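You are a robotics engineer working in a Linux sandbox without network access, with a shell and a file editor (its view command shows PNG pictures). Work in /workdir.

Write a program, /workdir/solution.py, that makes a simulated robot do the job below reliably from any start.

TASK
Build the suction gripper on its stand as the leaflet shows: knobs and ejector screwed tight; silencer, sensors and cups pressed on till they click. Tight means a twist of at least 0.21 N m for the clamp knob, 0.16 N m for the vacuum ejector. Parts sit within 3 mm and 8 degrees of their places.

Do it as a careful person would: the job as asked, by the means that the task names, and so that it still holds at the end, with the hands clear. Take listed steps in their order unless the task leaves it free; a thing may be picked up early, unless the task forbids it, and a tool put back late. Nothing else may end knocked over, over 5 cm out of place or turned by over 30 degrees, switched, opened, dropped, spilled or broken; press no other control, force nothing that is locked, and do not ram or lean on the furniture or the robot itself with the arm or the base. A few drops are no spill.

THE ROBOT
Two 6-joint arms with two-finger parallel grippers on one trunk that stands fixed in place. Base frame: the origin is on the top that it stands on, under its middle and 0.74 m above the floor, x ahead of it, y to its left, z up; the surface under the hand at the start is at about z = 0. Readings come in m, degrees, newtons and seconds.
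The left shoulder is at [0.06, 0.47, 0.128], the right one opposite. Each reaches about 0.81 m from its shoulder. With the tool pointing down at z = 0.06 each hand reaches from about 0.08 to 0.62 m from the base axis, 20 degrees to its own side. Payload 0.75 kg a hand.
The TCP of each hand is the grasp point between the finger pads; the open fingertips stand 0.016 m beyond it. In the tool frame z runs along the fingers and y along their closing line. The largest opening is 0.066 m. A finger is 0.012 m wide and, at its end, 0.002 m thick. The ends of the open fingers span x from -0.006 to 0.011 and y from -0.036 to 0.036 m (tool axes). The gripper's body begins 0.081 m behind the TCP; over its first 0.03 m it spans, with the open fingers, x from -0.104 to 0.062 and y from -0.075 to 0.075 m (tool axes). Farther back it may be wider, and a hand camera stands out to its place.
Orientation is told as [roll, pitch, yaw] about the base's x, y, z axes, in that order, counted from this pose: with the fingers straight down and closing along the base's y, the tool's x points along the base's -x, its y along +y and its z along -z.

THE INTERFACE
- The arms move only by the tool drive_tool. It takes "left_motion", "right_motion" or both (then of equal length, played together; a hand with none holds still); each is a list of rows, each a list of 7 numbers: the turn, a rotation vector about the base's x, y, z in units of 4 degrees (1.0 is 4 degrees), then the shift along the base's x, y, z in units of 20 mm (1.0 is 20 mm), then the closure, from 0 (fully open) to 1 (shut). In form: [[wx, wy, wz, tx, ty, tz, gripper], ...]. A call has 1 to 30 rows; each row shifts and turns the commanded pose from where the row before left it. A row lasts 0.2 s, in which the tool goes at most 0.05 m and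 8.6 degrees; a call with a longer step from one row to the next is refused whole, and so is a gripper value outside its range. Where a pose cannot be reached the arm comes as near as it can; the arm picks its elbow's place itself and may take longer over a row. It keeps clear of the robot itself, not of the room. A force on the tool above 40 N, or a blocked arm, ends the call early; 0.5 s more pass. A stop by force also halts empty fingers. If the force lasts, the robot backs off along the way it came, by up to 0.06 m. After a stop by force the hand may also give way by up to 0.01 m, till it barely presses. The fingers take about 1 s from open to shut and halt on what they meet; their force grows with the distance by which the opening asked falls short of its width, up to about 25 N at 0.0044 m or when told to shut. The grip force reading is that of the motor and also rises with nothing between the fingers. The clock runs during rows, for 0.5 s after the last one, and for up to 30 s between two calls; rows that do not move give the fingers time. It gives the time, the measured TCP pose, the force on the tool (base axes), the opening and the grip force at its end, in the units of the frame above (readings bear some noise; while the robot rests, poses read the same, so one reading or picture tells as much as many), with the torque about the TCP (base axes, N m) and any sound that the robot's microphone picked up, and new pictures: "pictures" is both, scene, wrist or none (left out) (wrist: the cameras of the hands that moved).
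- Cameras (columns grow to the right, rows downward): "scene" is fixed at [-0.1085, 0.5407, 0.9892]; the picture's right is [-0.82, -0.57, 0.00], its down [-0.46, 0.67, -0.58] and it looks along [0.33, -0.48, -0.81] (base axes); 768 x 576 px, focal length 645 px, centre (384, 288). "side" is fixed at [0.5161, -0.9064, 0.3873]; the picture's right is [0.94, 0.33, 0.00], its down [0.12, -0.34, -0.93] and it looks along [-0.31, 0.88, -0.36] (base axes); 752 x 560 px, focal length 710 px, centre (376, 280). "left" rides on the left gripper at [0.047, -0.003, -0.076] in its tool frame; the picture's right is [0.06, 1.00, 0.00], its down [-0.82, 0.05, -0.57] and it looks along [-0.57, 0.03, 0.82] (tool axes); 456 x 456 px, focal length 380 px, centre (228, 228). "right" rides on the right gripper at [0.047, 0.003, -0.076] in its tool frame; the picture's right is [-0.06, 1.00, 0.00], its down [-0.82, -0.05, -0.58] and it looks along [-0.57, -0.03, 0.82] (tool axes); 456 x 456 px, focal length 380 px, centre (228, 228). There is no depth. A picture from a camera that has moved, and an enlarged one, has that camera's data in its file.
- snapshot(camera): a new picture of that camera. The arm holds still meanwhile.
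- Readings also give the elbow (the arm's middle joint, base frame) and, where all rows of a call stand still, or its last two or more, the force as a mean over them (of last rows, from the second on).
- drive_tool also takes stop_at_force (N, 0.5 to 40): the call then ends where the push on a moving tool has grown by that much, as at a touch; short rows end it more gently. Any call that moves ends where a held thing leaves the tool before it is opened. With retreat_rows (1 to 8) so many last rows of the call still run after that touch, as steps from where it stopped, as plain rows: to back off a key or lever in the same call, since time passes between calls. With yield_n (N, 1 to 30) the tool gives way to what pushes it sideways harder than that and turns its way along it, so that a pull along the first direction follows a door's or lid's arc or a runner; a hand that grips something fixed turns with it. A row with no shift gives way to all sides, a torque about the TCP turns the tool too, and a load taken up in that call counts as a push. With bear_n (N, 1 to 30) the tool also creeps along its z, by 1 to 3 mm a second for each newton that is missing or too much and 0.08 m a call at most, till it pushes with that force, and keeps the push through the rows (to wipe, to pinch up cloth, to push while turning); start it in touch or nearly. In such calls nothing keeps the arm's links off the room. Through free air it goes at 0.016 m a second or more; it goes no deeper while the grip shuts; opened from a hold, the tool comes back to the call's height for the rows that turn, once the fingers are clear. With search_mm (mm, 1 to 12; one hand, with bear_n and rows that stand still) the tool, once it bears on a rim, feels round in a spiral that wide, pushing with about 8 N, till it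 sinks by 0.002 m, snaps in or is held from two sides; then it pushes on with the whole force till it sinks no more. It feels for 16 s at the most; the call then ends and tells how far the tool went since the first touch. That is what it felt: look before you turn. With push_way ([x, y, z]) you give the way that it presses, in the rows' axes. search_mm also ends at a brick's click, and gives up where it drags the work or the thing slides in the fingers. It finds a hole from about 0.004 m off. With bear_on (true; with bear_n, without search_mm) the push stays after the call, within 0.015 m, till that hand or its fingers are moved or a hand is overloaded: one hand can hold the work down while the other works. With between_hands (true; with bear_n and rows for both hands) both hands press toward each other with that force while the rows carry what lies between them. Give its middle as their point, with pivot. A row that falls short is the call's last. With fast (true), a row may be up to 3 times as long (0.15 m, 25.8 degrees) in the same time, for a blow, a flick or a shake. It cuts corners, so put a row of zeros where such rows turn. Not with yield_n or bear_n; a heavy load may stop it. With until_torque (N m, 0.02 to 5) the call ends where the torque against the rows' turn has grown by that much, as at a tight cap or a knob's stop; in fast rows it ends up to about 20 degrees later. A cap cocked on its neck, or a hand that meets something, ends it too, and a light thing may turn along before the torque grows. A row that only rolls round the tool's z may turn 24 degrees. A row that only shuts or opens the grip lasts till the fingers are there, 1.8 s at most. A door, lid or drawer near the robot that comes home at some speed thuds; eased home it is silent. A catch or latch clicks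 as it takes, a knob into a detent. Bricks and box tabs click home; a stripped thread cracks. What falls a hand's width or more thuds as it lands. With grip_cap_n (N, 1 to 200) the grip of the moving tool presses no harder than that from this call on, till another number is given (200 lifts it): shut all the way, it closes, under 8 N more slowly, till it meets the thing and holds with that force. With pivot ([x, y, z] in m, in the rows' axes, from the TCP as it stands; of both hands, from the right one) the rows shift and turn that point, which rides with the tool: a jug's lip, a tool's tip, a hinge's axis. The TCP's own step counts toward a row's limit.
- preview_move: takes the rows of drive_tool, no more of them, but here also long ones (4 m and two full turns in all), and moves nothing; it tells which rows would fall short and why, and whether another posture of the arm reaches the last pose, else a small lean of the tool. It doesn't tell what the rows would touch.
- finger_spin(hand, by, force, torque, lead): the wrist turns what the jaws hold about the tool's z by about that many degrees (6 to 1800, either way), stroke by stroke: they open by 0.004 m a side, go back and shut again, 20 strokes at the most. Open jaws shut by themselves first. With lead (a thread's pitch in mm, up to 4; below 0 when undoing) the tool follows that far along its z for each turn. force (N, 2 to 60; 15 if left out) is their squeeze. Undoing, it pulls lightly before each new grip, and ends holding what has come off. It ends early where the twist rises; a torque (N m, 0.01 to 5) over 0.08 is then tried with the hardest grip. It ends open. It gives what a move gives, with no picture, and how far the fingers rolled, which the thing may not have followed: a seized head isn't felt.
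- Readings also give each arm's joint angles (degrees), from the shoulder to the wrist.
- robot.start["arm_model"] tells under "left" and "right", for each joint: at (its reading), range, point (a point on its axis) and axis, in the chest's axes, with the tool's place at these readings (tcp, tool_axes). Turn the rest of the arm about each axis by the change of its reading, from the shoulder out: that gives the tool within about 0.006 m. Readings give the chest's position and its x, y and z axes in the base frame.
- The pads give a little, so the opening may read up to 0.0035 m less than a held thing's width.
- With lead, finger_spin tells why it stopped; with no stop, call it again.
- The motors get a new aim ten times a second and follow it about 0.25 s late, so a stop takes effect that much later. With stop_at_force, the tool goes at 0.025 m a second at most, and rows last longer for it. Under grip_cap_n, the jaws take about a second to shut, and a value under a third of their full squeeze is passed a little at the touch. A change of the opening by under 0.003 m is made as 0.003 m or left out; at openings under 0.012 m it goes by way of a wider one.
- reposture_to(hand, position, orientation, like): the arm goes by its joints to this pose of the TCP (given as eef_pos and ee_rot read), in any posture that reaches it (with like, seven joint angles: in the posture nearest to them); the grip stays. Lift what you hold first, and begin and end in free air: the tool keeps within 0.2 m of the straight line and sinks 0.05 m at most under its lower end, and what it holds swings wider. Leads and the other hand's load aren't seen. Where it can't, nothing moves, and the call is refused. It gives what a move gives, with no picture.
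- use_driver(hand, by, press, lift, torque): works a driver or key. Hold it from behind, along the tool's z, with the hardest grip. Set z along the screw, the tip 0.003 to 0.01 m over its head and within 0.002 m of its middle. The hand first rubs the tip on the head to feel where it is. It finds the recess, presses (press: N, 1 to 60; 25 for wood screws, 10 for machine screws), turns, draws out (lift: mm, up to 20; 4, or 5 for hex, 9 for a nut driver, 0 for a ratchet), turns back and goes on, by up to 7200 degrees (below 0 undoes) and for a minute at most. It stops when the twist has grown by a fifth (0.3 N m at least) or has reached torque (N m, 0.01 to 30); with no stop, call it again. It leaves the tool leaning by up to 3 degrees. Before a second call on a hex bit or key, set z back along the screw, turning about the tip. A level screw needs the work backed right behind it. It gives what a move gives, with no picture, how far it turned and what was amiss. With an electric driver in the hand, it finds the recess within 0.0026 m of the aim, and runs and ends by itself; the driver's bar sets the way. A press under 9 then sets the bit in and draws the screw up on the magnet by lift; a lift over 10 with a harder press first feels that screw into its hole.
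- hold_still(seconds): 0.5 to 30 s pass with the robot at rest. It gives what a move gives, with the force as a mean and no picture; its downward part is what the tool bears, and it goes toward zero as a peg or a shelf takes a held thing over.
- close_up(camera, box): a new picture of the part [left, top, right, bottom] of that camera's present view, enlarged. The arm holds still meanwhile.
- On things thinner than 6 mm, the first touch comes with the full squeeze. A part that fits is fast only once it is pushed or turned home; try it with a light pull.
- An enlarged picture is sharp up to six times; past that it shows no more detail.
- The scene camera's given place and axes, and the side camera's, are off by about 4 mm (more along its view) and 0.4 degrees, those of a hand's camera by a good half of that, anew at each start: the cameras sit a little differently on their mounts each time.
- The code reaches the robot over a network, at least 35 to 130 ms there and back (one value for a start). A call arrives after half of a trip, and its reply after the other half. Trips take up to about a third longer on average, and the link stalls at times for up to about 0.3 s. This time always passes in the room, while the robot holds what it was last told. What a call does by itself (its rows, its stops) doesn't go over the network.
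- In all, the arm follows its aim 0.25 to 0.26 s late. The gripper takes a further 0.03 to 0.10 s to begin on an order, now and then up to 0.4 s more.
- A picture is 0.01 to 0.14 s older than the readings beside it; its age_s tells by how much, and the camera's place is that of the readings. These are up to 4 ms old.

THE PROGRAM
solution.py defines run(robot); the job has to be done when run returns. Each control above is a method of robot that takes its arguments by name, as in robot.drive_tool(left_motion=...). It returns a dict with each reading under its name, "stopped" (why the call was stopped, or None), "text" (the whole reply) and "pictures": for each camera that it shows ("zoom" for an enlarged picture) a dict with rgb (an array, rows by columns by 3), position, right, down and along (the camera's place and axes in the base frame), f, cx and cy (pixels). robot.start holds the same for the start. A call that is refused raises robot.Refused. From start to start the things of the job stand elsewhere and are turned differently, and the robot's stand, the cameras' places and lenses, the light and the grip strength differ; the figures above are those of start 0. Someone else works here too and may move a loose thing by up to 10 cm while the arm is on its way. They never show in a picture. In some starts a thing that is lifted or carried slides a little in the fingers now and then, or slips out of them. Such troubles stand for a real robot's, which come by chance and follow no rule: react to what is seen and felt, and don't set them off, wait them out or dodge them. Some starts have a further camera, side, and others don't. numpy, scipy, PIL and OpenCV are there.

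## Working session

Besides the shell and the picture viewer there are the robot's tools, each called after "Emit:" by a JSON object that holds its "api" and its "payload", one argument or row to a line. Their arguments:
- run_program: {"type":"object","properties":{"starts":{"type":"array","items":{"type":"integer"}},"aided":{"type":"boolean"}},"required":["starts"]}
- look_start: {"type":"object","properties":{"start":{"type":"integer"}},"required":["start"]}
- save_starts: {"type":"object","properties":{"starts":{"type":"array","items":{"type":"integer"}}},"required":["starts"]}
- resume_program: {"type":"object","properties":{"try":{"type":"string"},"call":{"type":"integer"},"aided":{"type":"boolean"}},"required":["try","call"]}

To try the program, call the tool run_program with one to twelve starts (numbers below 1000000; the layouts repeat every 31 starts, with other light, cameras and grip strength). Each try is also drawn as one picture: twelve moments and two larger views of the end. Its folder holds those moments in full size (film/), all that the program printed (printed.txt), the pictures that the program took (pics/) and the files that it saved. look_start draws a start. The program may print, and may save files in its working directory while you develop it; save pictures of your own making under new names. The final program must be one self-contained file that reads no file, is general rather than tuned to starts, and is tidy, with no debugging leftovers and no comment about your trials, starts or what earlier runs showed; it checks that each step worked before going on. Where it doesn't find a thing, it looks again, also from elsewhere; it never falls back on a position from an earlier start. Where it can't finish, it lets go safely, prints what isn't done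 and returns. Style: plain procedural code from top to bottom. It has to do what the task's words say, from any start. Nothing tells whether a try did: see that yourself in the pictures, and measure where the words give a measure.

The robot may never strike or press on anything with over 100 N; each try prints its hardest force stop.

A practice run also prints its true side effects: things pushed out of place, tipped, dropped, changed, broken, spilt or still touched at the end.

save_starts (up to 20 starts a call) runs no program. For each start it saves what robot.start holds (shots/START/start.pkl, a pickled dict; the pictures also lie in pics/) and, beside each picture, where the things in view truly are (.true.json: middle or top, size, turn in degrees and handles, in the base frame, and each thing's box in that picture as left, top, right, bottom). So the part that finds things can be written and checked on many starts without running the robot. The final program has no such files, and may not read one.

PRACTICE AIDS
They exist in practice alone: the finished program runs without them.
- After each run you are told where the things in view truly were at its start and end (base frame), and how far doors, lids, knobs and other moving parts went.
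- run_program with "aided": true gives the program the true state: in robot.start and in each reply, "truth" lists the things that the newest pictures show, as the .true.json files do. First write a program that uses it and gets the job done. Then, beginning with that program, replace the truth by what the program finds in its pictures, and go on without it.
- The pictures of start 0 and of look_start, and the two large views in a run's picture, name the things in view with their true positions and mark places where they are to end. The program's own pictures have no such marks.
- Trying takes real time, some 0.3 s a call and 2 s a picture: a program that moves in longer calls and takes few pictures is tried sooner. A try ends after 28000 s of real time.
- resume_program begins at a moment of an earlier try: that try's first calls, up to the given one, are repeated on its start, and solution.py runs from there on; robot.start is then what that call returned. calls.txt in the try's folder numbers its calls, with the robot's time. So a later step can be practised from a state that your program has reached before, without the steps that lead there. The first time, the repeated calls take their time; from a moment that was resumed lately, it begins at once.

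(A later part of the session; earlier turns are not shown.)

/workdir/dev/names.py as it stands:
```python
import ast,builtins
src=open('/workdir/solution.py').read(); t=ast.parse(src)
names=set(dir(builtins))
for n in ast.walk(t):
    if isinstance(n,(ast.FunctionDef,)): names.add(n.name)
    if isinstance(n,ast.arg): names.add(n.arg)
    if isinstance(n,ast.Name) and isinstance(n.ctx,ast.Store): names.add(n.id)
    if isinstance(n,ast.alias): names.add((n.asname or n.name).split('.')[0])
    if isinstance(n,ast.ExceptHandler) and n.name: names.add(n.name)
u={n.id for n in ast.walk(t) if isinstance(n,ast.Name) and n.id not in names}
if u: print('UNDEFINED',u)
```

```bash
cd /workdir && sed -n 1701,2180p solution.py
```

```text
            options.append((found[0] + cost + apart, in_hand, found[1]))
    return min(options, key=lambda o: o[0], default=None)


def best_put(space, side, kind, in_hand, targets, rise=0.03, leeway=0.0):
    """The handiest of some poses to bring a held part to: cost, that pose and the opening to let go with."""
    options, widths = [], span(kind, in_hand) + np.array([12, 7]) * MM
    for T in targets:
        found = hand_cost(space, side, T @ inv(in_hand), widths, lowest(kind, T), rise, leeway=leeway)
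        if found:
            options.append((found[0], T, found[1]))
    return min(options, key=lambda o: o[0], default=None)


def put_as_held(side, targets, rise=0.03):
    """The same for a part as it has come to lie in the hand, with smaller margins if need be."""
    part, space = S["held"][side], room()
    return (best_put(space, side, part["kind"], part["in_hand"], targets, rise)
            or best_put(space, side, part["kind"], part["in_hand"], targets, rise, 3 * MM))


def turned(kind, T):
    """All poses that leave a part the same as at T."""
    return [T @ pose(R=rot_z(a)) for a in ((0, np.pi) if KINDS[kind]["spins"] else np.arange(0, 360, 15) * DEG)]


def alike(kind, T, in_hand):
    """The poses like T in which a held part can be set down."""
    if abs(T[2, 2]) > 0.98:
        return turned(kind, T)
    if endways(in_hand):
        return [T @ pose(R=rot_z(-np.arctan2(in_hand[2, 1], in_hand[2, 0])))]
    closing = in_hand[1, :3]
    return [T @ pose(R=rot_z(a + np.arctan2(closing[0], closing[1]))) for a in (0, np.pi)]


def hold_cost(kind, hold):
    if hold in KINDS[kind]["spare"]:
        return 6 + 2 * hold[3] + 100 * abs(hold[1] - KINDS[kind]["model"]["middle"][2])
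    deepest = max(h[2] for h in KINDS[kind]["holds"] if h[:2] == hold[:2])
    return 1.5 * abs(hold[0]) + (0.8 if hold[2] < deepest else 0)


def view_cost(kind, hold):
    """The camera sees best how a held part meets its seat if it looks nearly along the part's axis."""
    if KINDS[kind]["spins"]:
        return 0
    return 3 * max(0, -hold[0]) + (4 * max(0, hold[0] - 15 * DEG) if kind == "cup" else 0)


def first_spin(kind):
    return (KINDS[kind]["spins"] or (0,))[0]


def finishes(step):
    """The hands and holds that can bring a part to its seat, each with its cost."""
    kind = STEPS[step][0]
    space, seats, out = room(), turned(kind, seat_pose(step)), []
    for side in SIDES:
        for hold in KINDS[kind]["holds"]:
            if abs(hold[0]) <= (0 if kind in SCREWED else 61 * DEG):
                in_hand = hold_pose(kind, hold, first_spin(kind))
                put = best_put(space, side, kind, in_hand, seats, KINDS[kind]["entry"] + 0.025)
                if put:
                    out.append((put[0] + hold_cost(kind, hold) + view_cost(kind, hold), side, hold))
    return sorted(out)


def any_grasp(kind):
    return sorted((hold_cost(kind, hold), side, hold) for side in SIDES for hold in KINDS[kind]["holds"]
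                  if abs(hold[0]) <= 61 * DEG)


def best_way(space, kind, T, ends, bar=1e3):
    """The cheapest pick that suits one of some (cost, hand, hold): a plan, or None."""
    best = None
    for cost, side, hold in ends:
        if cost + 0.5 >= (best["cost"] if best else bar):
            break
        pick = best_pick(space, side, kind, T, hold)
        if pick and cost + pick[0] < (best["cost"] if best else bar):
            best = {"cost": cost + pick[0], "side": side, "hold": hold, "in_hand": pick[1], "width": pick[2]}
    return best


def lay_downs(kind, spot, tilt):
    if tilt == 0 and not KINDS[kind]["spins"]:
        return [resting(kind, spot, 0, 0)]
    return [resting(kind, spot, yaw * DEG, tilt) for yaw in range(0, 180 if tilt == 0 else 360, 30)]


def free_spots(part, sides):
    """Clear places on the table that the given hands reach, the handiest first."""
    space = room(part, more=still_to_come())
    wanted = KINDS[part["kind"]]["width"] / 2 + 0.035
    out = []
    for spot in SPOTS:
        far = [np.linalg.norm((spot - SHOULDER[side])[:2]) for side in sides]
        if max(far) < 0.66 and min(far) > 0.24:
            gap = distance(space, spot[None] + 0.008 * EZ, far=wanted)
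            if gap > wanted - 0.022:
                out.append((40 * (wanted - gap) + sum(12 * max(0, f - 0.5) for f in far)
                            + np.linalg.norm(spot - middle(part)) + np.linalg.norm(spot - S["stand"][:3, 3]), spot))
    return [spot for _, spot in sorted(out, key=lambda o: o[0])]


def best_relay(part, ends, bar=1e3):
    """The cheapest way to set a part down where one of some (cost, hand, hold) can take it: a plan, or None."""
    kind = part["kind"]
    here, clear, later = room(), room(part), room(part, more=still_to_come())
    picks = []
    for group in ("holds", "spare"):
        if not picks or picks[0][0] > 3.5:
            found = [(side, hold, best_pick(here, side, kind, part["T"], hold))
                     for side in SIDES for hold in KINDS[kind][group]]
            picks += [(pick[0] + 0.4 * hold_cost(kind, hold), side, hold, pick) for side, hold, pick in found if pick]
            picks.sort(key=lambda p: p[0])
    best = None
    for tilt in ([0.0] if 0 in KINDS[kind]["rests"] else []) + ([np.pi / 2] if not KINDS[kind]["spins"] else []):
        for giver, taker in {(p[1], e[1]) for p in picks for e in ends}:
            tried, hits = [], 0
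            for spot in free_spots(part, {giver, taker}):
                if hits >= 2 or len(tried) >= 14:
                    break
                if any(np.linalg.norm(spot - other) < 0.03 for other in tried):
                    continue
                tried.append(spot)
                for T in lay_downs(kind, spot, tilt):
                    limit = (best["cost"] if best else bar) - RELAY - picks[0][0] - 0.5 - tilt
                    if distance(later, apply(T, KINDS[kind]["skin"])) < 0.01:
                        continue
                    then = best_way(later, kind, T, [e for e in ends if e[1] == taker], limit)
                    for cost, side, hold, pick in picks if then else ():
                        put = side == giver and best_put(clear, side, kind, pick[1], alike(kind, T, pick[1]))
                        if put:
                            hits += 1
                            cost += put[0] + then["cost"] + RELAY + tilt
                            if cost < (best["cost"] if best else bar):
                                best = {"cost": cost, "side": side, "hold": hold, "in_hand": pick[1], "width": pick[2],
                                        "spot": T}
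                            break
    return best


def plan_to_clear(part):
    plan = best_relay(part, any_grasp(part["kind"]))
    return plan and dict(plan, part=part)


def plan_to_make_room(shapes, but):
    """A plan that takes away the nearest loose part round some placed shapes, or None."""
    space = solids(shapes)
    gaps = [(distance(space, apply(p["T"], KINDS[p["kind"]]["skin"]), far=0.05), p) for p in loose() if p is not but]
    plans = (plan_to_clear(p) for gap, p in sorted(gaps, key=lambda g: g[0]) if gap < 0.04)
    return next((plan for plan in plans if plan), None)


def plan_for(step):
    """Which part to take for a step, how, and whether to set it down on the way: a plan, or None."""
    kind, ends, space = STEPS[step][0], finishes(step), room()
    if not ends:
        return plan_to_make_room([(KINDS[kind]["bulk"], seat_pose(step))], None)
    parts = sorted(loose(kind), key=lambda p: -p["merit"])[:sum(p["kind"] == kind for p in still_to_come())]
    best = None
    for part in parts:
        plan = best_way(space, kind, part["T"], ends, best["cost"] if best else 1e3)
        best = dict(plan, part=part) if plan else best
    for goal in (ends, any_grasp(kind)):
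        for part in parts:
            if not best or goal is ends and best["cost"] > RELAY + ends[0][0] + 1.7:
                plan = best_relay(part, goal, best["cost"] if best else 1e3)
                best = dict(plan, part=part) if plan else best
    for part in parts:
        best = best or plan_to_make_room([placed_shape(part)], part)
    return best


def hemmed_in(part):
    """Whether a part lies where the growing gripper would cover it or keep the hands from it."""
    kind, later = part["kind"], still_to_come()
    if (abs(apply(inv(S["stand"]), middle(part))[:2]) > (0.14, 0.18)).any() or KINDS[kind]["spins"]:
        return False
    swept = np.vstack([apply(shifted(part["T"], rise * EZ), KINDS[kind]["skin"]) for rise in (0, 0.02, 0.04)])
    near = distance(solids([placed_shape(p) for p in later]), swept) < 0.012
    return near or best_way(room(more=later), kind, part["T"], any_grasp(kind), 3.2 + tilt_of(part["T"])) is None


def plan_for_site():
    """A plan that frees the place where the gripper is to be built, with smaller margins if need be; or None."""
    S["leeway"] = 0.0
    parts = [part for part in loose() if hemmed_in(part)]
    for S["leeway"] in (0.0, 1.5 * MM, 3 * MM):
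        for part in parts:
            plan = plan_to_clear(part)
            if plan:
                return plan
    S["leeway"] = 0.0
    plans = (plan_to_make_room([placed_shape(part)], part) for part in parts)
    return next((plan for plan in plans if plan), None)

# ---------------------------------------------------------------- picking up and setting down

HOVER = 0.065
PADS = np.array([0.004, 0, 0.01])    # where the fingers grip, in the tool's frame


def around(part):
    return middle(part) + KINDS[part["kind"]]["model"]["radius"] * np.vstack([np.eye(3), -np.eye(3)])


def examine(view, part):
    """Find out from an enlarged picture how a loose part lies. Gives the part, or None if it is not there."""
    kind, K = part["kind"], KINDS[part["kind"]]
    before, was = part["T"], middle(part)
    detect(view)
    near = [p for p in loose(kind) if np.linalg.norm(middle(p) - was) < 0.03]
    if not near:
        return None
    part = min(near, key=lambda p: np.linalg.norm(middle(p) - was))
    views = [view]
    if not K["spins"]:
        views = [zoom(view, around(part))]
        views.insert(0, halved(views[0]))
        survey_maps(views[0])
    views[0]["bench"] |= cover(views[0], [placed_shape(part)], grow=0.009) & (views[0]["free"] > 0)
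    best = identify_anew(views[0], part, tries=6)
    if not best or best["merit"] < 0.4:
        lose(part)
        return None
    others = in_the_way(views, K["model"], best["T"], [part])
    lean = 1.0 if K["spins"] else 3.0
    as_before = identify(views[0], kind, [before], [part]) or best
    fits = [fit(views, K["model"], T, lying_belief(kind, T, 3, lean), others, (5, 4, 3, 2, 1.5, 1.5))
            for T in (best["T"], as_before["T"])]
    part.update(best, T=fits[int(fits[1][1] > fits[0][1] + 0.05 and as_before["merit"] > 0.3)][0])
    if kind == "silencer":
        orient(views[1], part)
    return part


def look_for_hole(part):
    """Look at the lying silencer's ends until it is plain which of them has the hole."""
    heading = np.arctan2(part["T"][1, 2], part["T"][0, 2])
    sides = sorted(SIDES, key=lambda side: np.linalg.norm(SHOULDER[side] - middle(part)) - 0.2 * (side == S["busy"]))
    for side, end in [(side, end) for side in sides for end in ((0, 180), (180,), (0,))]:
        yaws = heading + np.add.outer(end, [0, 15, -15]).ravel() * DEG
        view = look(side, middle(part), (0.17, 0.22, 0.28), yaws, (0.55, 0.45, 0.7))
        part = examine(view, part) if view else part
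        if not part or "hole" in part:
            return
    part["hole"] = -part["T"][:3, 2]


def roundness(side):
    """What share of its width the held part keeps in the grip: a cup is squashed till it sits on its stem."""
    part = S["held"][side]
    return min(1, opening(side) / (0.925 * span("cup", part["in_hand"]))) if part["kind"] == "cup" else 1


def feel(views, side):
    """Measure how the held part sits in the hand. Gives how well the pictures agree."""
    part, tool = S["held"][side], views[0]["tool"]
    K, centre = KINDS[part["kind"]], apply(tool, PADS)
    mean = tool @ np.diag([1, roundness(side), 1, 1]) @ part["in_hand"]
    prior = belief(centre, (1, 0.6, 1), (1.5, 5, 1.5), tool[:3, :3])

    def refined(start):
        rough = fit(views[:1], K["model"], start, prior, mean=mean)[0]
        T, agree = fit(views, K["model"], rough, prior, reaches=(4, 3, 2, 1.5, 1.2), mean=mean)[:2]
        moved = np.linalg.norm(apply(T, K["skin"][::20]) - apply(mean, K["skin"][::20]), axis=1).mean()
        return agree - 20 * moved, agree, T

    best = refined(mean)
    if best[1] < 0.9 * part["agreed"]:
        swung = [nudged(mean, centre, np.r_[0, 0, 0, pitch * DEG * tool[:3, 1]]) for pitch in range(-21, 22, 7)]
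        starts = swung + [T for start in swung for _, T in slide(views[0], K["model"], start, 24)]
        best = max(best, *map(refined, starts), key=lambda f: f[0])
    _, agree, T = best
    change = inv(tool) @ T @ inv(mean) @ tool
    slip = np.r_[apply(change, PADS) - PADS, rotvec(change)]
    if agree > 0.4:
        part["in_hand"] = nudged(part["in_hand"], PADS, slip * [1, 0, 1, 0, 1, 0])    # the pads allow no other slip
        part["agreed"] = max(agree, 0.55)
        update_hands()
    return agree


def close_on(side, part, in_hand, width):
    """From just before a part, go in and shut the fingers on it. True if they hold it."""
    kind, grasp = part["kind"], part["T"] @ inv(in_hand)
    settle(side, backed(grasp, 0.018), 1.5 * MM, tries=2)
    straight(side, backed(grasp, 0.004), 0.007)
    straight(side, grasp, 0.004)
    settle(side, grasp, 1.0 * MM, tries=3)
    settle(side, grasp, 2.5 * MM, tries=3)
    grip(side, 0)
    whole, give = span(kind, in_hand), 0.016 if kind == "cup" else 0.006
    if not max(whole - give, 0.4 * whole) < opening(side) < whole + 0.004:
        S["failed"].append((side, grasp, 2.5))
        let_go(side, width)
        return False
    off = apply(inv(S["at"][side]) @ grasp, [0, 0, 0.01]) - [0, 0, 0.01]
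    part.update(in_hand=shifted(in_hand, off * [1, 0, 1]), agreed=0.8)
    S["held"][side] = part
    update_hands()
    return True


def lift_off(side):
    """A path that lifts the held part. From beside an arm's foot, where it can catch, it is drawn away first."""
    part, here, space = S["held"][side], S["at"][side], room()
    skin = apply(part["T"], KINDS[part["kind"]]["skin"])
    away = min(((point - foot[:3, 3]) * [1, 1, 0] for foot in S["base"].values() for point in skin), key=np.linalg.norm)
    if np.linalg.norm(away) > 0.122:
        return way_up(side, 0.03)
    out = 0.126 * unit(away) - away
    ways = [rot_z(a) @ out / np.cos(a) + 0.003 * EZ for a in np.array([0, 25, -25, 50, -50]) * DEG]
    clear = shifted(here, max(ways, key=lambda way: distance(space, skin + way, far=0.003)))
    return line(side, here, clear, 0.008) + line(side, clear, shifted(clear, 0.027 * EZ), 0.012)


def hover(side, grasp):
    """The pose before a grasp from which the open hand looks at the part."""
    poses = [backed(grasp, far) for far in (HOVER, 0.05, 0.085, 0.105)]
    return max(poses, key=lambda T: -1 if reach(side, T) is None else min(own_gap(side, reach(side, T)), 0.005))


def pick_up(plan):
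    """Look at the plan's part from close by and take it. False if it has to be planned anew."""
    side, part = plan["side"], plan["part"]
    kind, model = part["kind"], KINDS[part["kind"]]["model"]
    before = levelled(kind, part["T"]) @ inv(plan["in_hand"])
    S["trying"] = side, before
    part = examine(view_from(side, hover(side, before)), part)
    pick = part and best_pick(room(), side, kind, part["T"], plan["hold"], near=before)
    if not pick:
        return False
    _, in_hand, width = pick
    part["T"] = levelled(kind, part["T"])
    grasp = part["T"] @ inv(in_hand)
    grip(side, width)
    near = backed(grasp, 0.045)
    closer = view_after(side, line(side, S["at"][side], near) + line(side, near, backed(grasp, 0.022), 0.012))
    survey_maps(closer)
    others = in_the_way([closer], model, part["T"], [part])
    T, agree = fit([closer], model, part["T"], lying_belief(kind, part["T"], 2), others)[:2]
    if agree < 0.3 or showing(closer, kind, T, others)[1] < 0.1:
        straight(side, backed(grasp, 0.05))
        lose(part)
        return False
    part["T"] = shifted(part["T"], apply(T, model["middle"]) - middle(part))
    if not close_on(side, part, in_hand, width):
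        lose(part)
        return False
    feel([view_after(side, lift_off(side))], side)
    return True


def release_width(side):
    """The opening that frees the held part and keeps the fingers clear of what stands round it."""
    part, space = S["held"][side], room()
    widths = np.minimum(max(span(part["kind"], part["in_hand"]), opening(side)) + np.array([12, 9, 6]) * MM, OPEN)
    return max(widths, key=lambda width: min(finger_gap(space, S["at"][side], width), 0.002))


def draw_back(side):
    """Draw the empty hand back along its axis, or upward where it has no room for that. Gives the view from there."""
    here = S["at"][side]
    near = backed(here, 0.025)
    for end in (backed(here, HOVER), backed(here, 0.05), shifted(near, 0.03 * EZ)):
        q = reach(side, end, 0)
        if q is not None and own_gap(side, q) > -0.004:
            try:
                return view_after(side, line(side, here, near, 0.01) + line(side, near, end))
            except RuntimeError:
                break
    return view_after(side, way_up(side, 0.05))


def let_go(side, width):
    grip(side, width)
    S["held"][side] = None
    return draw_back(side)


def set_down(side, spot):
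    """Lay the held part on the table, as at the pose spot or turned about its axis."""
    part = S["held"][side]
    kind = part["kind"]
    put = put_as_held(side, alike(kind, spot, part["in_hand"]))
    if not put:
        raise RuntimeError("the %s cannot be set down" % kind)
    _, T, width = put
    view = view_from(side, shifted(T @ inv(part["in_hand"]), 0.03 * EZ))
    feel([view], side)
    detect(view)
    goal = T @ inv(part["in_hand"])
    goal[2, 3] += max(0, lowest(kind, T) + MM - apply(goal, finger_points(width))[:, 2].min())
    if distance(solids([placed_shape(p) for p in others_than()]), apply(T, KINDS[kind]["skin"])) < 0.004:
        raise RuntimeError("something lies where the %s was to be set down" % kind)
    straight(side, shifted(goal, 0.006 * EZ), 0.01)
    straight(side, shifted(goal, 0.001 * EZ), 0.004)
    straight(side, shifted(goal, -0.0015 * EZ), 0.003)
    view = let_go(side, width)
    part.update(T=T, grain=1.0, hole=-T[:3, 2])
    detect(view)

# ---------------------------------------------------------------- putting parts on their seats

PITCH = {"knob": 1.15 * MM, "ejector": 1.35 * MM}
TIGHT = {"knob": 0.21, "ejector": 0.16}
CROOKED = 12 * DEG
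# To what height over its place a held part is lowered, and below what height it is past the rim (mm).
SINK = {"spine": (0, 5), "cross arm": (1, 20), "knob": (5, 10.5), "ejector": (4, 8.5), "silencer": (0, 4.5),
        "sensor": (0, 6.5), "spring": (1.5, 23), "cup": (0, 4.5)}


def spin_on(seat, T):
    """How far a pose is turned about a seat's axis."""
    local = inv(seat) @ T
    return np.arctan2(local[1, 0] - local[0, 1], local[0, 0] + local[1, 1])


def carrier_of(step):
    """The shape and the pose of what a step's part goes on."""
    carrier = STEPS[step][1]
    if carrier is None:
        return STAND, S["stand"]
    return KINDS[S["built"][carrier]["kind"]]["model"], S["built"][carrier]["T"]


def sight_carrier(views, step):
    """Measure what a step's part goes on. Gives the seat's pose."""
    (model, T), seat, carrier = carrier_of(step), seat_pose(step), STEPS[step][1]
    things = [thing for thing in in_the_way(views, model, T) if thing[1] is not T]
    prior = belief(seat[:3, 3], (1.5, 1.5, 0.5), (0.3, 0.3, 1.0))
    starts = [T] + [guess for _, guess in slide(views[0], model, T, 10, things)]
    rough = max((fit(views[:1], model, start, prior, things, mean=T) for start in starts), key=lambda f: f[1])[0]
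    found, agree, count, _ = fit(views, model, rough, prior, things, (5, 3, 2, 1.5, 1.5), T)
    if agree < 0.45 or count < 25:
        return seat
    if agree > 0.6 and carrier is not None:
        own_seat = seat_pose(carrier)[:2, 3]
        place = np.clip(found[:2, 3], own_seat - 2.5 * MM, own_seat + 2.5 * MM)
        S["built"][carrier]["T"] = pose((*place, T[2, 3]), rot_z(spin_on(pose(), found)))
    return found @ inv(T) @ seat


def sight_seat(view, side, step):
    """Measure the held part and its seat in the same pictures. Gives the seat's pose."""
    part, seat = S["held"][side], seat_pose(step)
    K = KINDS[part["kind"]]
    views = [view]
    if not K["spins"]:
        views.append(zoom(view, np.vstack([apply(part["T"], K["skin"]), apply(seat, K["skin"] * [1, 1, 0.4])])))
    feel(views, side)
    return sight_carrier(views, step)


def aligned(kind, seat, T):
    """The pose on a seat that is nearest to a part's pose."""
    spin = spin_on(seat, T)
    return seat @ pose(R=rot_z(np.round(spin / np.pi) * np.pi if KINDS[kind]["spins"] else spin))


def over_seat(side, seat, height):
    """The tool's pose that holds its part so high over a seat."""
    part = S["held"][side]
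    return shifted(aligned(part["kind"], seat, part["T"]), height * seat[:3, 2]) @ inv(part["in_hand"])


def off_seat(part, seat):
    """How far a part is beside and above a seat."""
    x, y, z = apply(inv(seat), part["T"][:3, 3])
    return np.hypot(x, y), z


def over_rim(side, seat):
    """How far the held part still is from being past its seat's rim. A cup that stays squashed has to sink deeper."""
    part = S["held"][side]
```

```bash
cd /workdir && sed -n 2181,2621p solution.py
```

```text
    return off_seat(part, seat)[1] - SINK[part["kind"]][1] * MM + (0.002 if roundness(side) < 0.8 else 0)


def bring_over(side, step):
    """Carry the held part to over its seat. Gives the seat's pose."""
    part = S["held"][side]
    kind, entry = part["kind"], KINDS[part["kind"]]["entry"]
    put = put_as_held(side, turned(kind, seat_pose(step)), entry + 0.025)
    if not put:
        raise RuntimeError("the %s does not lie right in the hand" % kind)
    S["trying"] = side, put[1] @ inv(part["in_hand"])
    view = view_from(side, shifted(S["trying"][1], (entry + 0.025) * EZ))
    if len(seen_edges(view, *carrier_of(step), [placed_shape(part)])[0]) < 45:
        aside = shifted(S["at"][side], 0.02 * unit(S["at"][side][:3, 0] * [1, 1, 0]))
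        q = reach(side, aside, 0)
        if q is not None and arm_gap(room(), side, q, opening(side)) > 0.004:
            sight_seat(view_after(side, line(side, S["at"][side], aside)), side, step)
            view = view_after(side, line(side, S["at"][side], over_seat(side, seat_pose(step), entry + 0.025)))
    seat = sight_seat(view, side, step)
    straight(side, over_seat(side, seat, entry + 0.012), 0.006)
    return seat


def line_up(side, seat):
    """Sink the held part to just over a seat in short steps, correcting its place on the way.
    False if something holds the hand up before that."""
    part = S["held"][side]
    entry = KINDS[part["kind"]]["entry"]
    for height in (0.004, 0.0028, 0.002, 0.0015):
        straight(side, over_seat(side, seat, min(entry + height, off_seat(part, seat)[1])), 0.003)
        beside, above = off_seat(part, seat)
        if above < entry + 0.0005 or beside < 0.6 * MM and above < entry + 0.004:
            break
    return above < entry + 0.005


def rise_from(side, seat, asked):
    """Lift the held part clear of a seat, on which it may be pressing since a lower height was asked for."""
    part = S["held"][side]
    clear = max(KINDS[part["kind"]]["entry"] + 0.007, off_seat(part, seat)[1] + 0.005)
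    for _ in range(4):
        follow(side, way_up(side, clear - asked))
        asked = off_seat(part, seat)[1]
        if asked > clear - 0.003:
            return


def lower(side, seat):
    """Lower the held part along its seat's axis in short steps, till it is down or something bears it.
    Gives the last height asked for."""
    part = S["held"][side]
    entry, (last, caught) = KINDS[part["kind"]]["entry"], np.array(SINK[part["kind"]]) * MM
    second = entry - 0.0065
    for height in (entry - 0.003, *np.linspace(second, last, 2 + int((second - last) / 0.008))):
        beside, above = off_seat(part, seat)
        if above > height:
            down = shifted(S["at"][side], (height - above) * seat[:3, 2])
            straight(side, down if beside < 0.7 * MM else over_seat(side, seat, height), 0.003)
            above = off_seat(part, seat)[1]
            if above > max(caught, height + 0.004) or above > height + 0.0012 and bearing(side) > 9:
                break
    return height


def slip_on(side, step):
    """Get the held part onto its seat. Where it catches on the rim, it is lifted and tried a little to one side.
    Gives the seat's pose."""
    part = S["held"][side]
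    kind, entry = part["kind"], KINDS[part["kind"]]["entry"]
    if S["built"].pop(step, None):
        part["seated"] = False
        follow(side, way_up(side, entry + 0.012 - off_seat(part, seat_pose(step))[1]))
    seat, held_up = bring_over(side, step), 0
    for attempt in range(8):
        view = view_after(side, line(side, S["at"][side], over_seat(side, seat, entry + 0.006), 0.003))
        seat = sight_seat(view, side, step)
        if tilt_of(part["T"]) > 5 * DEG:
            seat = bring_over(side, step)
            continue
        aim = shifted(seat, 0.4 * MM * np.sqrt(attempt) * rot_z(2.4 * attempt)[0])
        if not line_up(side, aim):
            rise_from(side, seat, entry)
            held_up += 1
            if held_up == 2:
                break
            continue
        asked = lower(side, aim)
        if over_rim(side, seat) > 0 and off_seat(part, seat)[1] < entry + 0.003 and not KINDS[kind]["spins"]:
            wobble(side, part["in_hand"][:3, 3])
            if over_rim(side, seat) < 0.001:
                asked = lower(side, seat)
        if over_rim(side, seat) > 0 and attempt % 4 == 3 and kind not in (*PRESSED, "spring"):
            feel_round(side, -seat[:3, 2])
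        if over_rim(side, seat) < 0:
            seat = sight_seat(snap(side), side, step)
            centred = off_seat(part, seat)[0] < 0.005 and tilt_of(part["T"]) < CROOKED
            if centred and over_rim(side, seat) < 0 and (roundness(side) >= 0.8 or attempt > 4):
                part["seated"], S["built"][step] = True, part
                return seat
        rise_from(side, seat, asked)
    raise RuntimeError("the %s does not go on its seat" % kind)


def tighten(side, wanted):
    """Turn the held part slowly till it takes a twist well over the wanted one. False if it is not that far yet."""
    stopped = roll(side, 30 * DEG, 1.5 * DEG, until_torque=1.4 * wanted)[1]
    if not stopped and twist(side) < wanted + 0.06:
        return False
    for _ in range(5):
        if twist(side) < wanted + 0.15:
            roll(side, 2.5 * DEG, 1.5 * DEG)
    return True


def screw(side, seat):
    """Turn the held part down its thread, stroke by stroke; the last turn is a slow one. True once it is tight."""
    part = S["held"][side]
    kind, height, snug = part["kind"], off_seat(part, seat)[1], False
    for _ in range(13):
        if not snug:
            by, snug = roll(side, 162 * DEG - S["q"][side][5], until_torque=0.12)
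            snug = snug or twist(side) > 0.17
            height = max(height - PITCH[kind] * by / (2 * np.pi), 0)
        grip(side, KINDS[kind]["width"] + 0.014)
        roll(side, -60 * DEG * ((S["q"][side][5] + 162 * DEG) // (60 * DEG)))
        settle(side, over_seat(side, seat, height), 1.2 * MM, tries=3)
        grip(side, 0)
        if snug and tighten(side, TIGHT[kind]):
            return True
        snug = snug and twist(side) > 0.12
    return False


def put_on(side, step):
    """Put the held part on its seat, screw it tight if it has a thread, and let go. Gives the view after that."""
    part = S["held"][side]
    snaps, seat = S["snaps"], seat_pose(step)
    on_thread = part["seated"] and part["kind"] in SCREWED and over_rim(side, seat) < 0
    seat = sight_seat(snap(side), side, step) if on_thread else slip_on(side, step)
    part["fast"] = screw(side, seat) if part["kind"] in SCREWED else S["snaps"] > snaps
    return let_go(side, release_width(side))


# ---------------------------------------------------------------- checking and pressing home

def fit_crooked(views, kind, seat, others):
    """Fit a part that hangs crooked on the rim of its seat. Gives its pose and how well the pictures agree."""
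    model, entry = KINDS[kind]["model"], KINDS[kind]["entry"]
    pivot, raised_by = apply(seat, entry * EZ), 0.4 * entry * EZ
    prior = belief(pivot, (2, 2, 3), 12)
    starts = [nudged(shifted(seat, raised_by), pivot, np.r_[0, 0, 0, lean * DEG * rot_z(a * DEG)[0]])
              for lean, step in ((15, 60), (32, 45)) for a in range(0, 360, step)]
    fits = [fit(views[:1], model, start, prior, others, (8, 5, 3, 2, 1.2)) for start in starts]
    rough = max(fits, key=lambda f: f[1])[0]
    return fit(views, model, rough, prior, others, (5, 3, 2, 1.5, 1.5))[:2]


def measure(view, step):
    """Fit a built-in part to a view. True if it is seen on its seat, False if it is missing, None if unclear."""
    part = S["built"][step]
    kind, K = part["kind"], KINDS[part["kind"]]
    seat = aligned(kind, seat_pose(step), part["T"])
    others = in_the_way([view], K["model"], seat, [part])
    survey_maps(view)
    whole = dict(view, bench=view["free"] > 0)
    if showing(whole, kind, seat, others)[0] < 0.25:
        return None
    reach_of = np.vstack([apply(shifted(seat, rise * EZ), K["skin"]) for rise in (0, K["entry"] / 2)])
    views = [view] if K["spins"] else [view, zoom(view, reach_of, 20)]
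    prior = belief(seat[:3, 3], (1.5, 1.5, 6), 1.5 if K["spins"] else 4)
    fits = []
    for spin in range(0, 60, 10) if kind == "knob" else (0,):
        mean = seat @ pose(R=rot_z(spin * DEG))
        fits += [(fit(views[:1], K["model"], shifted(mean, rise * EZ), prior, others, mean=mean), rise, mean)
                 for rise in np.arange(0, K["entry"] + 0.002, 0.004)[:3 if kind == "knob" else None]]
    (T, *_), _, mean = max(fits, key=lambda f: f[0][1] - 4 * f[1])
    T, agree = fit(views, K["model"], T, prior, others, (5, 3, 2, 1.5, 1.5), mean)[:2]
    if agree < 0.6 and kind in PRESSED and showing(whole, kind, T, others)[1] > 0.3:
        crooked = fit_crooked(views, kind, seat, others)
        T, agree = crooked if crooked[1] > max(agree + 0.15, 0.5) else (T, agree)
    colour = showing(whole, kind, T, others)[1]
    if colour > 0.5 and K["colour"] not in PLAIN:
        if agree < 0.3:
            return None
    elif agree < (0.65 if colour < 0.15 else 0.5):
        return False
    part["T"] = T if not K["spins"] or seat[:3, 0] @ seat_pose(step)[:3, 0] > 0 else T @ pose(R=rot_z(np.pi))
    return True


def is_there(step, view):
    """Whether a built-in part is on its seat, by the given view or by others from round about."""
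    part, side = S["built"][step], S["busy"]
    verdicts = [measure(view, step) if view else None]
    for side, quarter in [(s, k) for s in (side, other_side(side)) for k in (0, 2, 1, 3)]:
        if verdicts[-1] or verdicts.count(False) >= 3 or part["fast"] and view:
            break
        view = look(side, middle(part), (0.17, 0.21), (90 * quarter + np.array([0, 20, -20])) * DEG, (0.3, 0, 0.55))
        verdicts.append(view and measure(view, step))
    return bool(verdicts[-1]) or part["fast"] or False not in verdicts


def sits(step):
    part, seat = S["built"][step], seat_pose(step)
    beside, above = off_seat(part, seat)
    return above < (0.007 if part["kind"] == "spring" else 0.0025) and beside < 0.0035 and tilt_of(part["T"]) < 6 * DEG


def top_of(part):
    return apply(part["T"], KINDS[part["kind"]]["skin"][:, 2].max() * EZ)


def press_pose(part, width):
    """The handiest way to set the fingertips on a part's top: the hand, its pose and the point of it that touches."""
    space, top, options = room(part), top_of(part), []
    for side in SIDES:
        for lean, across in ((0, 3.8), (12, 9), (-12, -1.4), (25, 9), (-25, -1.4), (38, 9), (-38, -1.4)):
            tip = np.array([across * MM, 0, 0.016])
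            for yaw in ALL_ROUND:
                T = tool_pose((0, 0, 0), yaw, lean * DEG)
                T[:3, 3] = top - T[:3, :3] @ tip
                found = hand_cost(space, side, T, [width], top[2] - 0.01, HOVER)
                if found:
                    swing_by = np.linalg.norm(rotvec(T @ inv(S["at"][side]))) if side == S["busy"] else 3
                    options.append((found[0] + abs(lean) / 8 + 0.25 * swing_by, side, T, tip))
    if not options:
        raise RuntimeError("no hand can press on the %s" % part["kind"])
    return min(options, key=lambda o: o[0])[1:]


def press_home(step):
    """Press a part down with the fingertips till it clicks. Gives the view after that."""
    part, snaps = S["built"][step], S["snaps"]
    width = 0.016 if part["kind"] == "cup" else 0.003
    side, T, tip = press_pose(part, width)
    S["trying"] = side, T.copy()
    view = view_from(side, backed(T, 0.05))
    if measure(view, step) is False or tilt_of(part["T"]) > CROOKED:
        return view
    T[:3, 3] = top_of(part) - T[:3, :3] @ tip
    grip(side, width)
    straight(side, shifted(T, 0.012 * EZ))
    settle(side, shifted(T, 0.004 * EZ), 0.9 * MM, tip, 3)
    straight(side, shifted(T, -0.001 * EZ), 0.003)
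    press(side, tip, -EZ, range(12, 50, 4))
    part["fast"] = S["snaps"] > snaps
    if not part["fast"]:
        S["failed"].append((*S["trying"], 4))
    follow(side, way_up(side, 0.015))
    set_opening(side, OPEN)
    return view_after(side, line(side, S["at"][side], backed(T, 0.055)))


def take_again(step):
    """Take hold of a part that is on its seat. Gives the hand."""
    part = S["built"][step]
    plan = best_way(room(), part["kind"], part["T"], finishes(step))
    if not plan:
        raise RuntimeError("no hand can take the %s again" % part["kind"])
    side, in_hand = plan["side"], plan["in_hand"]
    before = levelled(part["kind"], part["T"])
    S["trying"] = side, before @ inv(in_hand)
    measure(view_from(side, backed(before @ inv(in_hand), 0.05)), step)
    period = np.pi if KINDS[part["kind"]]["spins"] else np.pi / 3 if part["kind"] == "knob" else 1e-3
    part["T"] = part["T"] @ pose(R=rot_z(np.round(spin_on(part["T"], before) / period) * period))
    grip(side, plan["width"])
    if not close_on(side, part, in_hand, plan["width"]):
        raise RuntimeError("the %s could not be taken again" % part["kind"])
    return side


# ---------------------------------------------------------------- the job

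MISHAPS = (RuntimeError, ValueError, IndexError)
PATIENCE = 3600    # seconds on the robot's clock after which nothing more is tried


def hunt(kind):
    """Look round until a loose part of a kind is known: first where it was lost, then everywhere, ever closer."""
    for far in (0.3, 0.3, 0.24):
        search(SIDES, lambda: loose(kind), far)
        if loose(kind):
            return
        S["unseen"] = S["open_cells"].copy()
    raise RuntimeError("no %s is to be found" % kind)


def find_hole():
    for part in loose("silencer"):
        if "hole" not in part:
            look_for_hole(part)


def carry_out(plan):
    """Take a plan's part, and set it down if the plan says so. True if it is now in the hand."""
    if not pick_up(plan):
        S["failed"].append((*S["trying"], 1.5))
        return False
    if "spot" in plan:
        set_down(plan["side"], plan["spot"])
    return "spot" not in plan


def clear_site():
    """Move away the parts that lie where the gripper is to be built."""
    for _ in range(14):
        find_hole()
        plan = plan_for_site()
        if not plan:
            return
        carry_out(plan)


def fetch(step):
    """Get a step's part into a hand that can build it in, with ever smaller margins. Gives that hand."""
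    kind, S["leeway"] = STEPS[step][0], 0.0
    for tries in range(12):
        if not loose(kind):
            hunt(kind)
        find_hole()
        plan = plan_for(step)
        if plan and carry_out(plan):
            return plan["side"]
        if not plan and S["leeway"] > 2.5 * MM:
            for part in loose(kind):
                lose(part)
            raise RuntimeError("no hand can take the %s" % kind)
        if not plan or tries % 4 == 3:
            S["leeway"] = min(S["leeway"] + 1.5 * MM, 3 * MM)
    raise RuntimeError("the %s could not be picked up" % kind)


def put_aside(side):
    """Lay a held part on a free place of the table."""
    part = S["held"][side]
    kind, space = part["kind"], room(more=still_to_come())
    for tilts in (KINDS[kind]["rests"], [angle(part["in_hand"][:3, 2], -EZ)]):
        for spot in free_spots(part, [side])[:60:3]:
            for T in [T for tilt in tilts for T in lay_downs(kind, spot, tilt)]:
                clear = distance(space, apply(T, KINDS[kind]["skin"])) > 0.01
                if clear and put_as_held(side, alike(kind, T, part["in_hand"])):
                    return set_down(side, T)
    raise RuntimeError("there is no place to set the %s down" % kind)


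def recover():
    """After a mishap: let go of a part that is on its seat, lay any other down, and get the hand clear."""
    side = S["busy"]
    part = S["held"][side]
    if part and part["seated"]:
        let_go(side, release_width(side))
    elif part:
        follow(side, way_up(side, 0.035))
        put_aside(side)
    elif arm_gap(room(), side, S["q"][side] + S["offsets"][side], opening(side)) < 0.012:
        let_go(side, max(opening(side), 0.02))


def is_done(step):
    part = S["built"][step]
    if part["kind"] in PRESSED:
        return part["fast"]
    return sits(step) and (part["fast"] or part["kind"] not in SCREWED)


def work_on(step, mends):
    """Do the next thing that a step needs. Gives the view of its part after that."""
    if step == 0 and step not in S["built"]:
        clear_site()
    if step not in S["built"]:
        return put_on(fetch(step), step)
    if STEPS[step][0] in PRESSED and (sits(step) or mends % 3 and tilt_of(S["built"][step]["T"]) < CROOKED):
        return press_home(step)
    return put_on(take_again(step), step)


def build(step):
    """Do one step of the leaflet and check it, mending what went wrong. True if it is done for sure."""
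    kind, mends, troubled = STEPS[step][0], 0, False
    for _ in range(12):
        if S["reply"]["clock"] > PATIENCE:
            break
        try:
            if troubled:
                recover()
                view, troubled = None, False
            else:
                mends += step in S["built"]
                view = work_on(step, mends)
            if step in S["built"] and not is_there(step, view):
                lose(S["built"].pop(step))
                mends = 0
            elif step in S["built"] and (is_done(step) or mends >= (5 if kind in PRESSED else 2)):
                done, part, seat = is_done(step), S["built"][step], seat_pose(step)
                part["T"] = seat @ pose(R=rot_z(spin_on(seat, part["T"])))
                return done
        except MISHAPS as trouble:
            S["failed"].append((*S["trying"], 30 if "reach" in str(trouble) else 4))
            troubled = True
    raise RuntimeError("the %s could not be built in" % kind)


def attempt(action, *arguments):
    """What an action gives, or None after saying what stood in its way."""
    try:
        return action(*arguments)
    except MISHAPS as trouble:
        print("Trouble:", trouble)
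        return None


def clear_hands():
    """Leave nothing in the hands and take both arms away from the work. True if that went well."""
    recover()
    for side in SIDES:
        park(side)
    return True


def build_all(done):
    """Go through the leaflet kind by kind; a step that fails is tried once more before the next kind begins."""
    first_look()
    for kind in KINDS:
        steps = [step for step in range(len(STEPS)) if STEPS[step][0] == kind]
        for step in steps * 2:
            if step not in done and attempt(build, step):
                done.add(step)
            elif step not in done:
                attempt(clear_hands)
        if any(step not in S["built"] for step in steps):
            return


def run(robot):
    done = set()
    begin(robot)
    attempt(build_all, done)
    if not any(attempt(clear_hands) for _ in range(3)):
        print("The hands could not be taken clear.")
    missing = [STEPS[step][0] for step in range(len(STEPS)) if step not in done]
    print("Not done, or not confirmed: %s." % ", ".join(missing) if missing else "The gripper is built.")
```

```bash
cd /workdir && ls runs/032_start217/pics | head -8 && cat runs/032_start217/pics/000_scene.json; echo; cat dev/hook.py | head -120; cat dev/build.sh dev/final.sh dev/full.py
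```

```text
000_left.json
000_left.png
000_right.json
000_right.png
000_scene.json
000_scene.png
000_side.json
000_side.png
{"position": [-0.032, 0.5769, 0.9884], "right": [-0.8752, -0.4838, 0.0], "down": [-0.3877, 0.7013, -0.5982], "along": [0.2894, -0.5236, -0.8013], "f": 694.2, "cx": 384.0, "cy": 288.0, "age_s": 0.03}

# ---- development hooks (not part of the final program)
import time, pickle as _pk, os as _os, traceback as _tb
_LOG=open('log.pkl','wb'); _TXT=open('notes.txt','w'); _N=[0]; _call=call
CAP=[2300,9]
def note(*a):
    if a[0] in('TROUBLE','GONE'): CAP[1]-=1
    if a[0]=='TROUBLE' and not isinstance(a[1],RuntimeError): a=a+(_tb.format_exc()[-500:],)
    print('%4d %6.1f'%(_N[0],S['reply']['clock']),*[np.round(x,2).tolist() if isinstance(x,np.ndarray) else round(float(x),3) if isinstance(x,(float,np.floating)) else x for x in a],file=_TXT,flush=True)
def _state(): return dict({k:v for k,v in S.items() if k not in('robot','reply','views')},last={k:v for k,v in S['reply'].items() if k!='pictures'})
def call(name,**k):
    if S['reply']['clock']>CAP[0] or CAP[1]<0: note('CAPPED'); CAP[:]=[1e9,99]; raise KeyError('cap')
    r=_call(name,**k); _N[0]+=1
    if 'truth' in r and r['truth']: S['truth']=r['truth']
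    _pk.dump(('call',_N[0],name,k,{a:b for a,b in r.items() if a!='pictures'},{s:S['at'][s] for s in SIDES},{s:S['lead'][s].copy() for s in SIDES}),_LOG); _LOG.flush()
    if r.get('stopped'): note('STOPPED',name,r['stopped'])
    for key in r:
        if 'sound' in key or 'heard' in key: note('SOUND',name,key,r[key])
    return r
_hv=hand_view
def hand_view(side,picture,masked=True):
    v=_hv(side,picture,masked); v['n']=_N[0]
    _pk.dump(('view',_N[0],{k:v[k] for k in('T','f','c','side','q','tool','arms')},opening(side),np.array(picture['position']),[{a:b for a,b in p.items()} for p in S['parts']],{k:S[k] for k in('stand','tray','leaflet')}),_LOG); _LOG.flush()
    return v
_follow=follow
def follow(side,path,rest=0,**o):
    r=_follow(side,path,rest,**o)
    _pk.dump(('follow',_N[0],side,np.array(path),S['q'][side]+S['offsets'][side],bool(S['held'][side])),_LOG)
    return r
def checkpoint(): _pk.dump((_state(),_N[0]),open('cp_%d.pkl'%_N[0],'wb')); note('checkpoint')
def restore(robot,path):
    st,n=_pk.load(open(path,'rb')); S.update(st); S['robot']=robot; S['reply']=robot.start if 'left_eef_pos' in robot.start else st['last']; _N[0]=n; S.setdefault("snaps",0); S.setdefault("leeway",0.0)
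def told(r):
    import re
    return ' | '.join(l for l in r['text'].split('\n') if not re.match(r'(left_|right_|chest|clock|truth)',l))[:600]
def go(steps):
    import resource
    bad=[]
    for step in steps:
        checkpoint(); note('=== STEP',step,STEPS[step][0],'cpu',time.process_time(),'MB',resource.getrusage(0).ru_maxrss//1024)
        try:
            if not build(step): note('UNSURE',step); bad.append((step,'unsure'))
        except RuntimeError:
            note('FAILED',_tb.format_exc()[-300:]); checkpoint(); bad.append((step,'failed'))
            if step<3 or any(S['held'].values()) or len(bad)>2: break
    for side in SIDES: park(side)
    note('END',bad); print('END',bad,'snaps',S['snaps'])
#!/bin/bash
cd /workdir; cat src/[a-z]_*.py dev/hook.py "$@" > solution.py; python3 -m py_compile solution.py && date
python3 dev/names.py
#!/bin/bash
# hook-free build
cd /workdir; cat src/0_head.txt src/[a-z]_*.py | grep -v '^ *note(\|^ *checkpoint()' > solution.py; python3 -m py_compile solution.py && date
python3 dev/names.py; awk 'length>120' solution.py | wc -l
ONLY=None
_build=build
def build(step):
    import resource
    checkpoint(); note('=== STEP',step,STEPS[step][0],'cpu',time.process_time(),'MB',resource.getrusage(0).ru_maxrss//1024)
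    try:
        ok=_build(step)
    except MISHAPS:
        note('FAILED',_tb.format_exc()[-300:]); checkpoint(); raise
    if not ok: note('UNSURE',step)
    return ok
_first=first_look
def first_look():
    _first()
    for p in S['parts']: note('part',p['kind'],middle(p)*1000,tilt_of(p['T'])/DEG,p['merit'])
_run=run
def run(robot):
    try: _run(robot)
    except Exception: note(_tb.format_exc()); checkpoint(); print('CAPPED or crashed')
    note('END'); print('snaps',S['snaps'])
```

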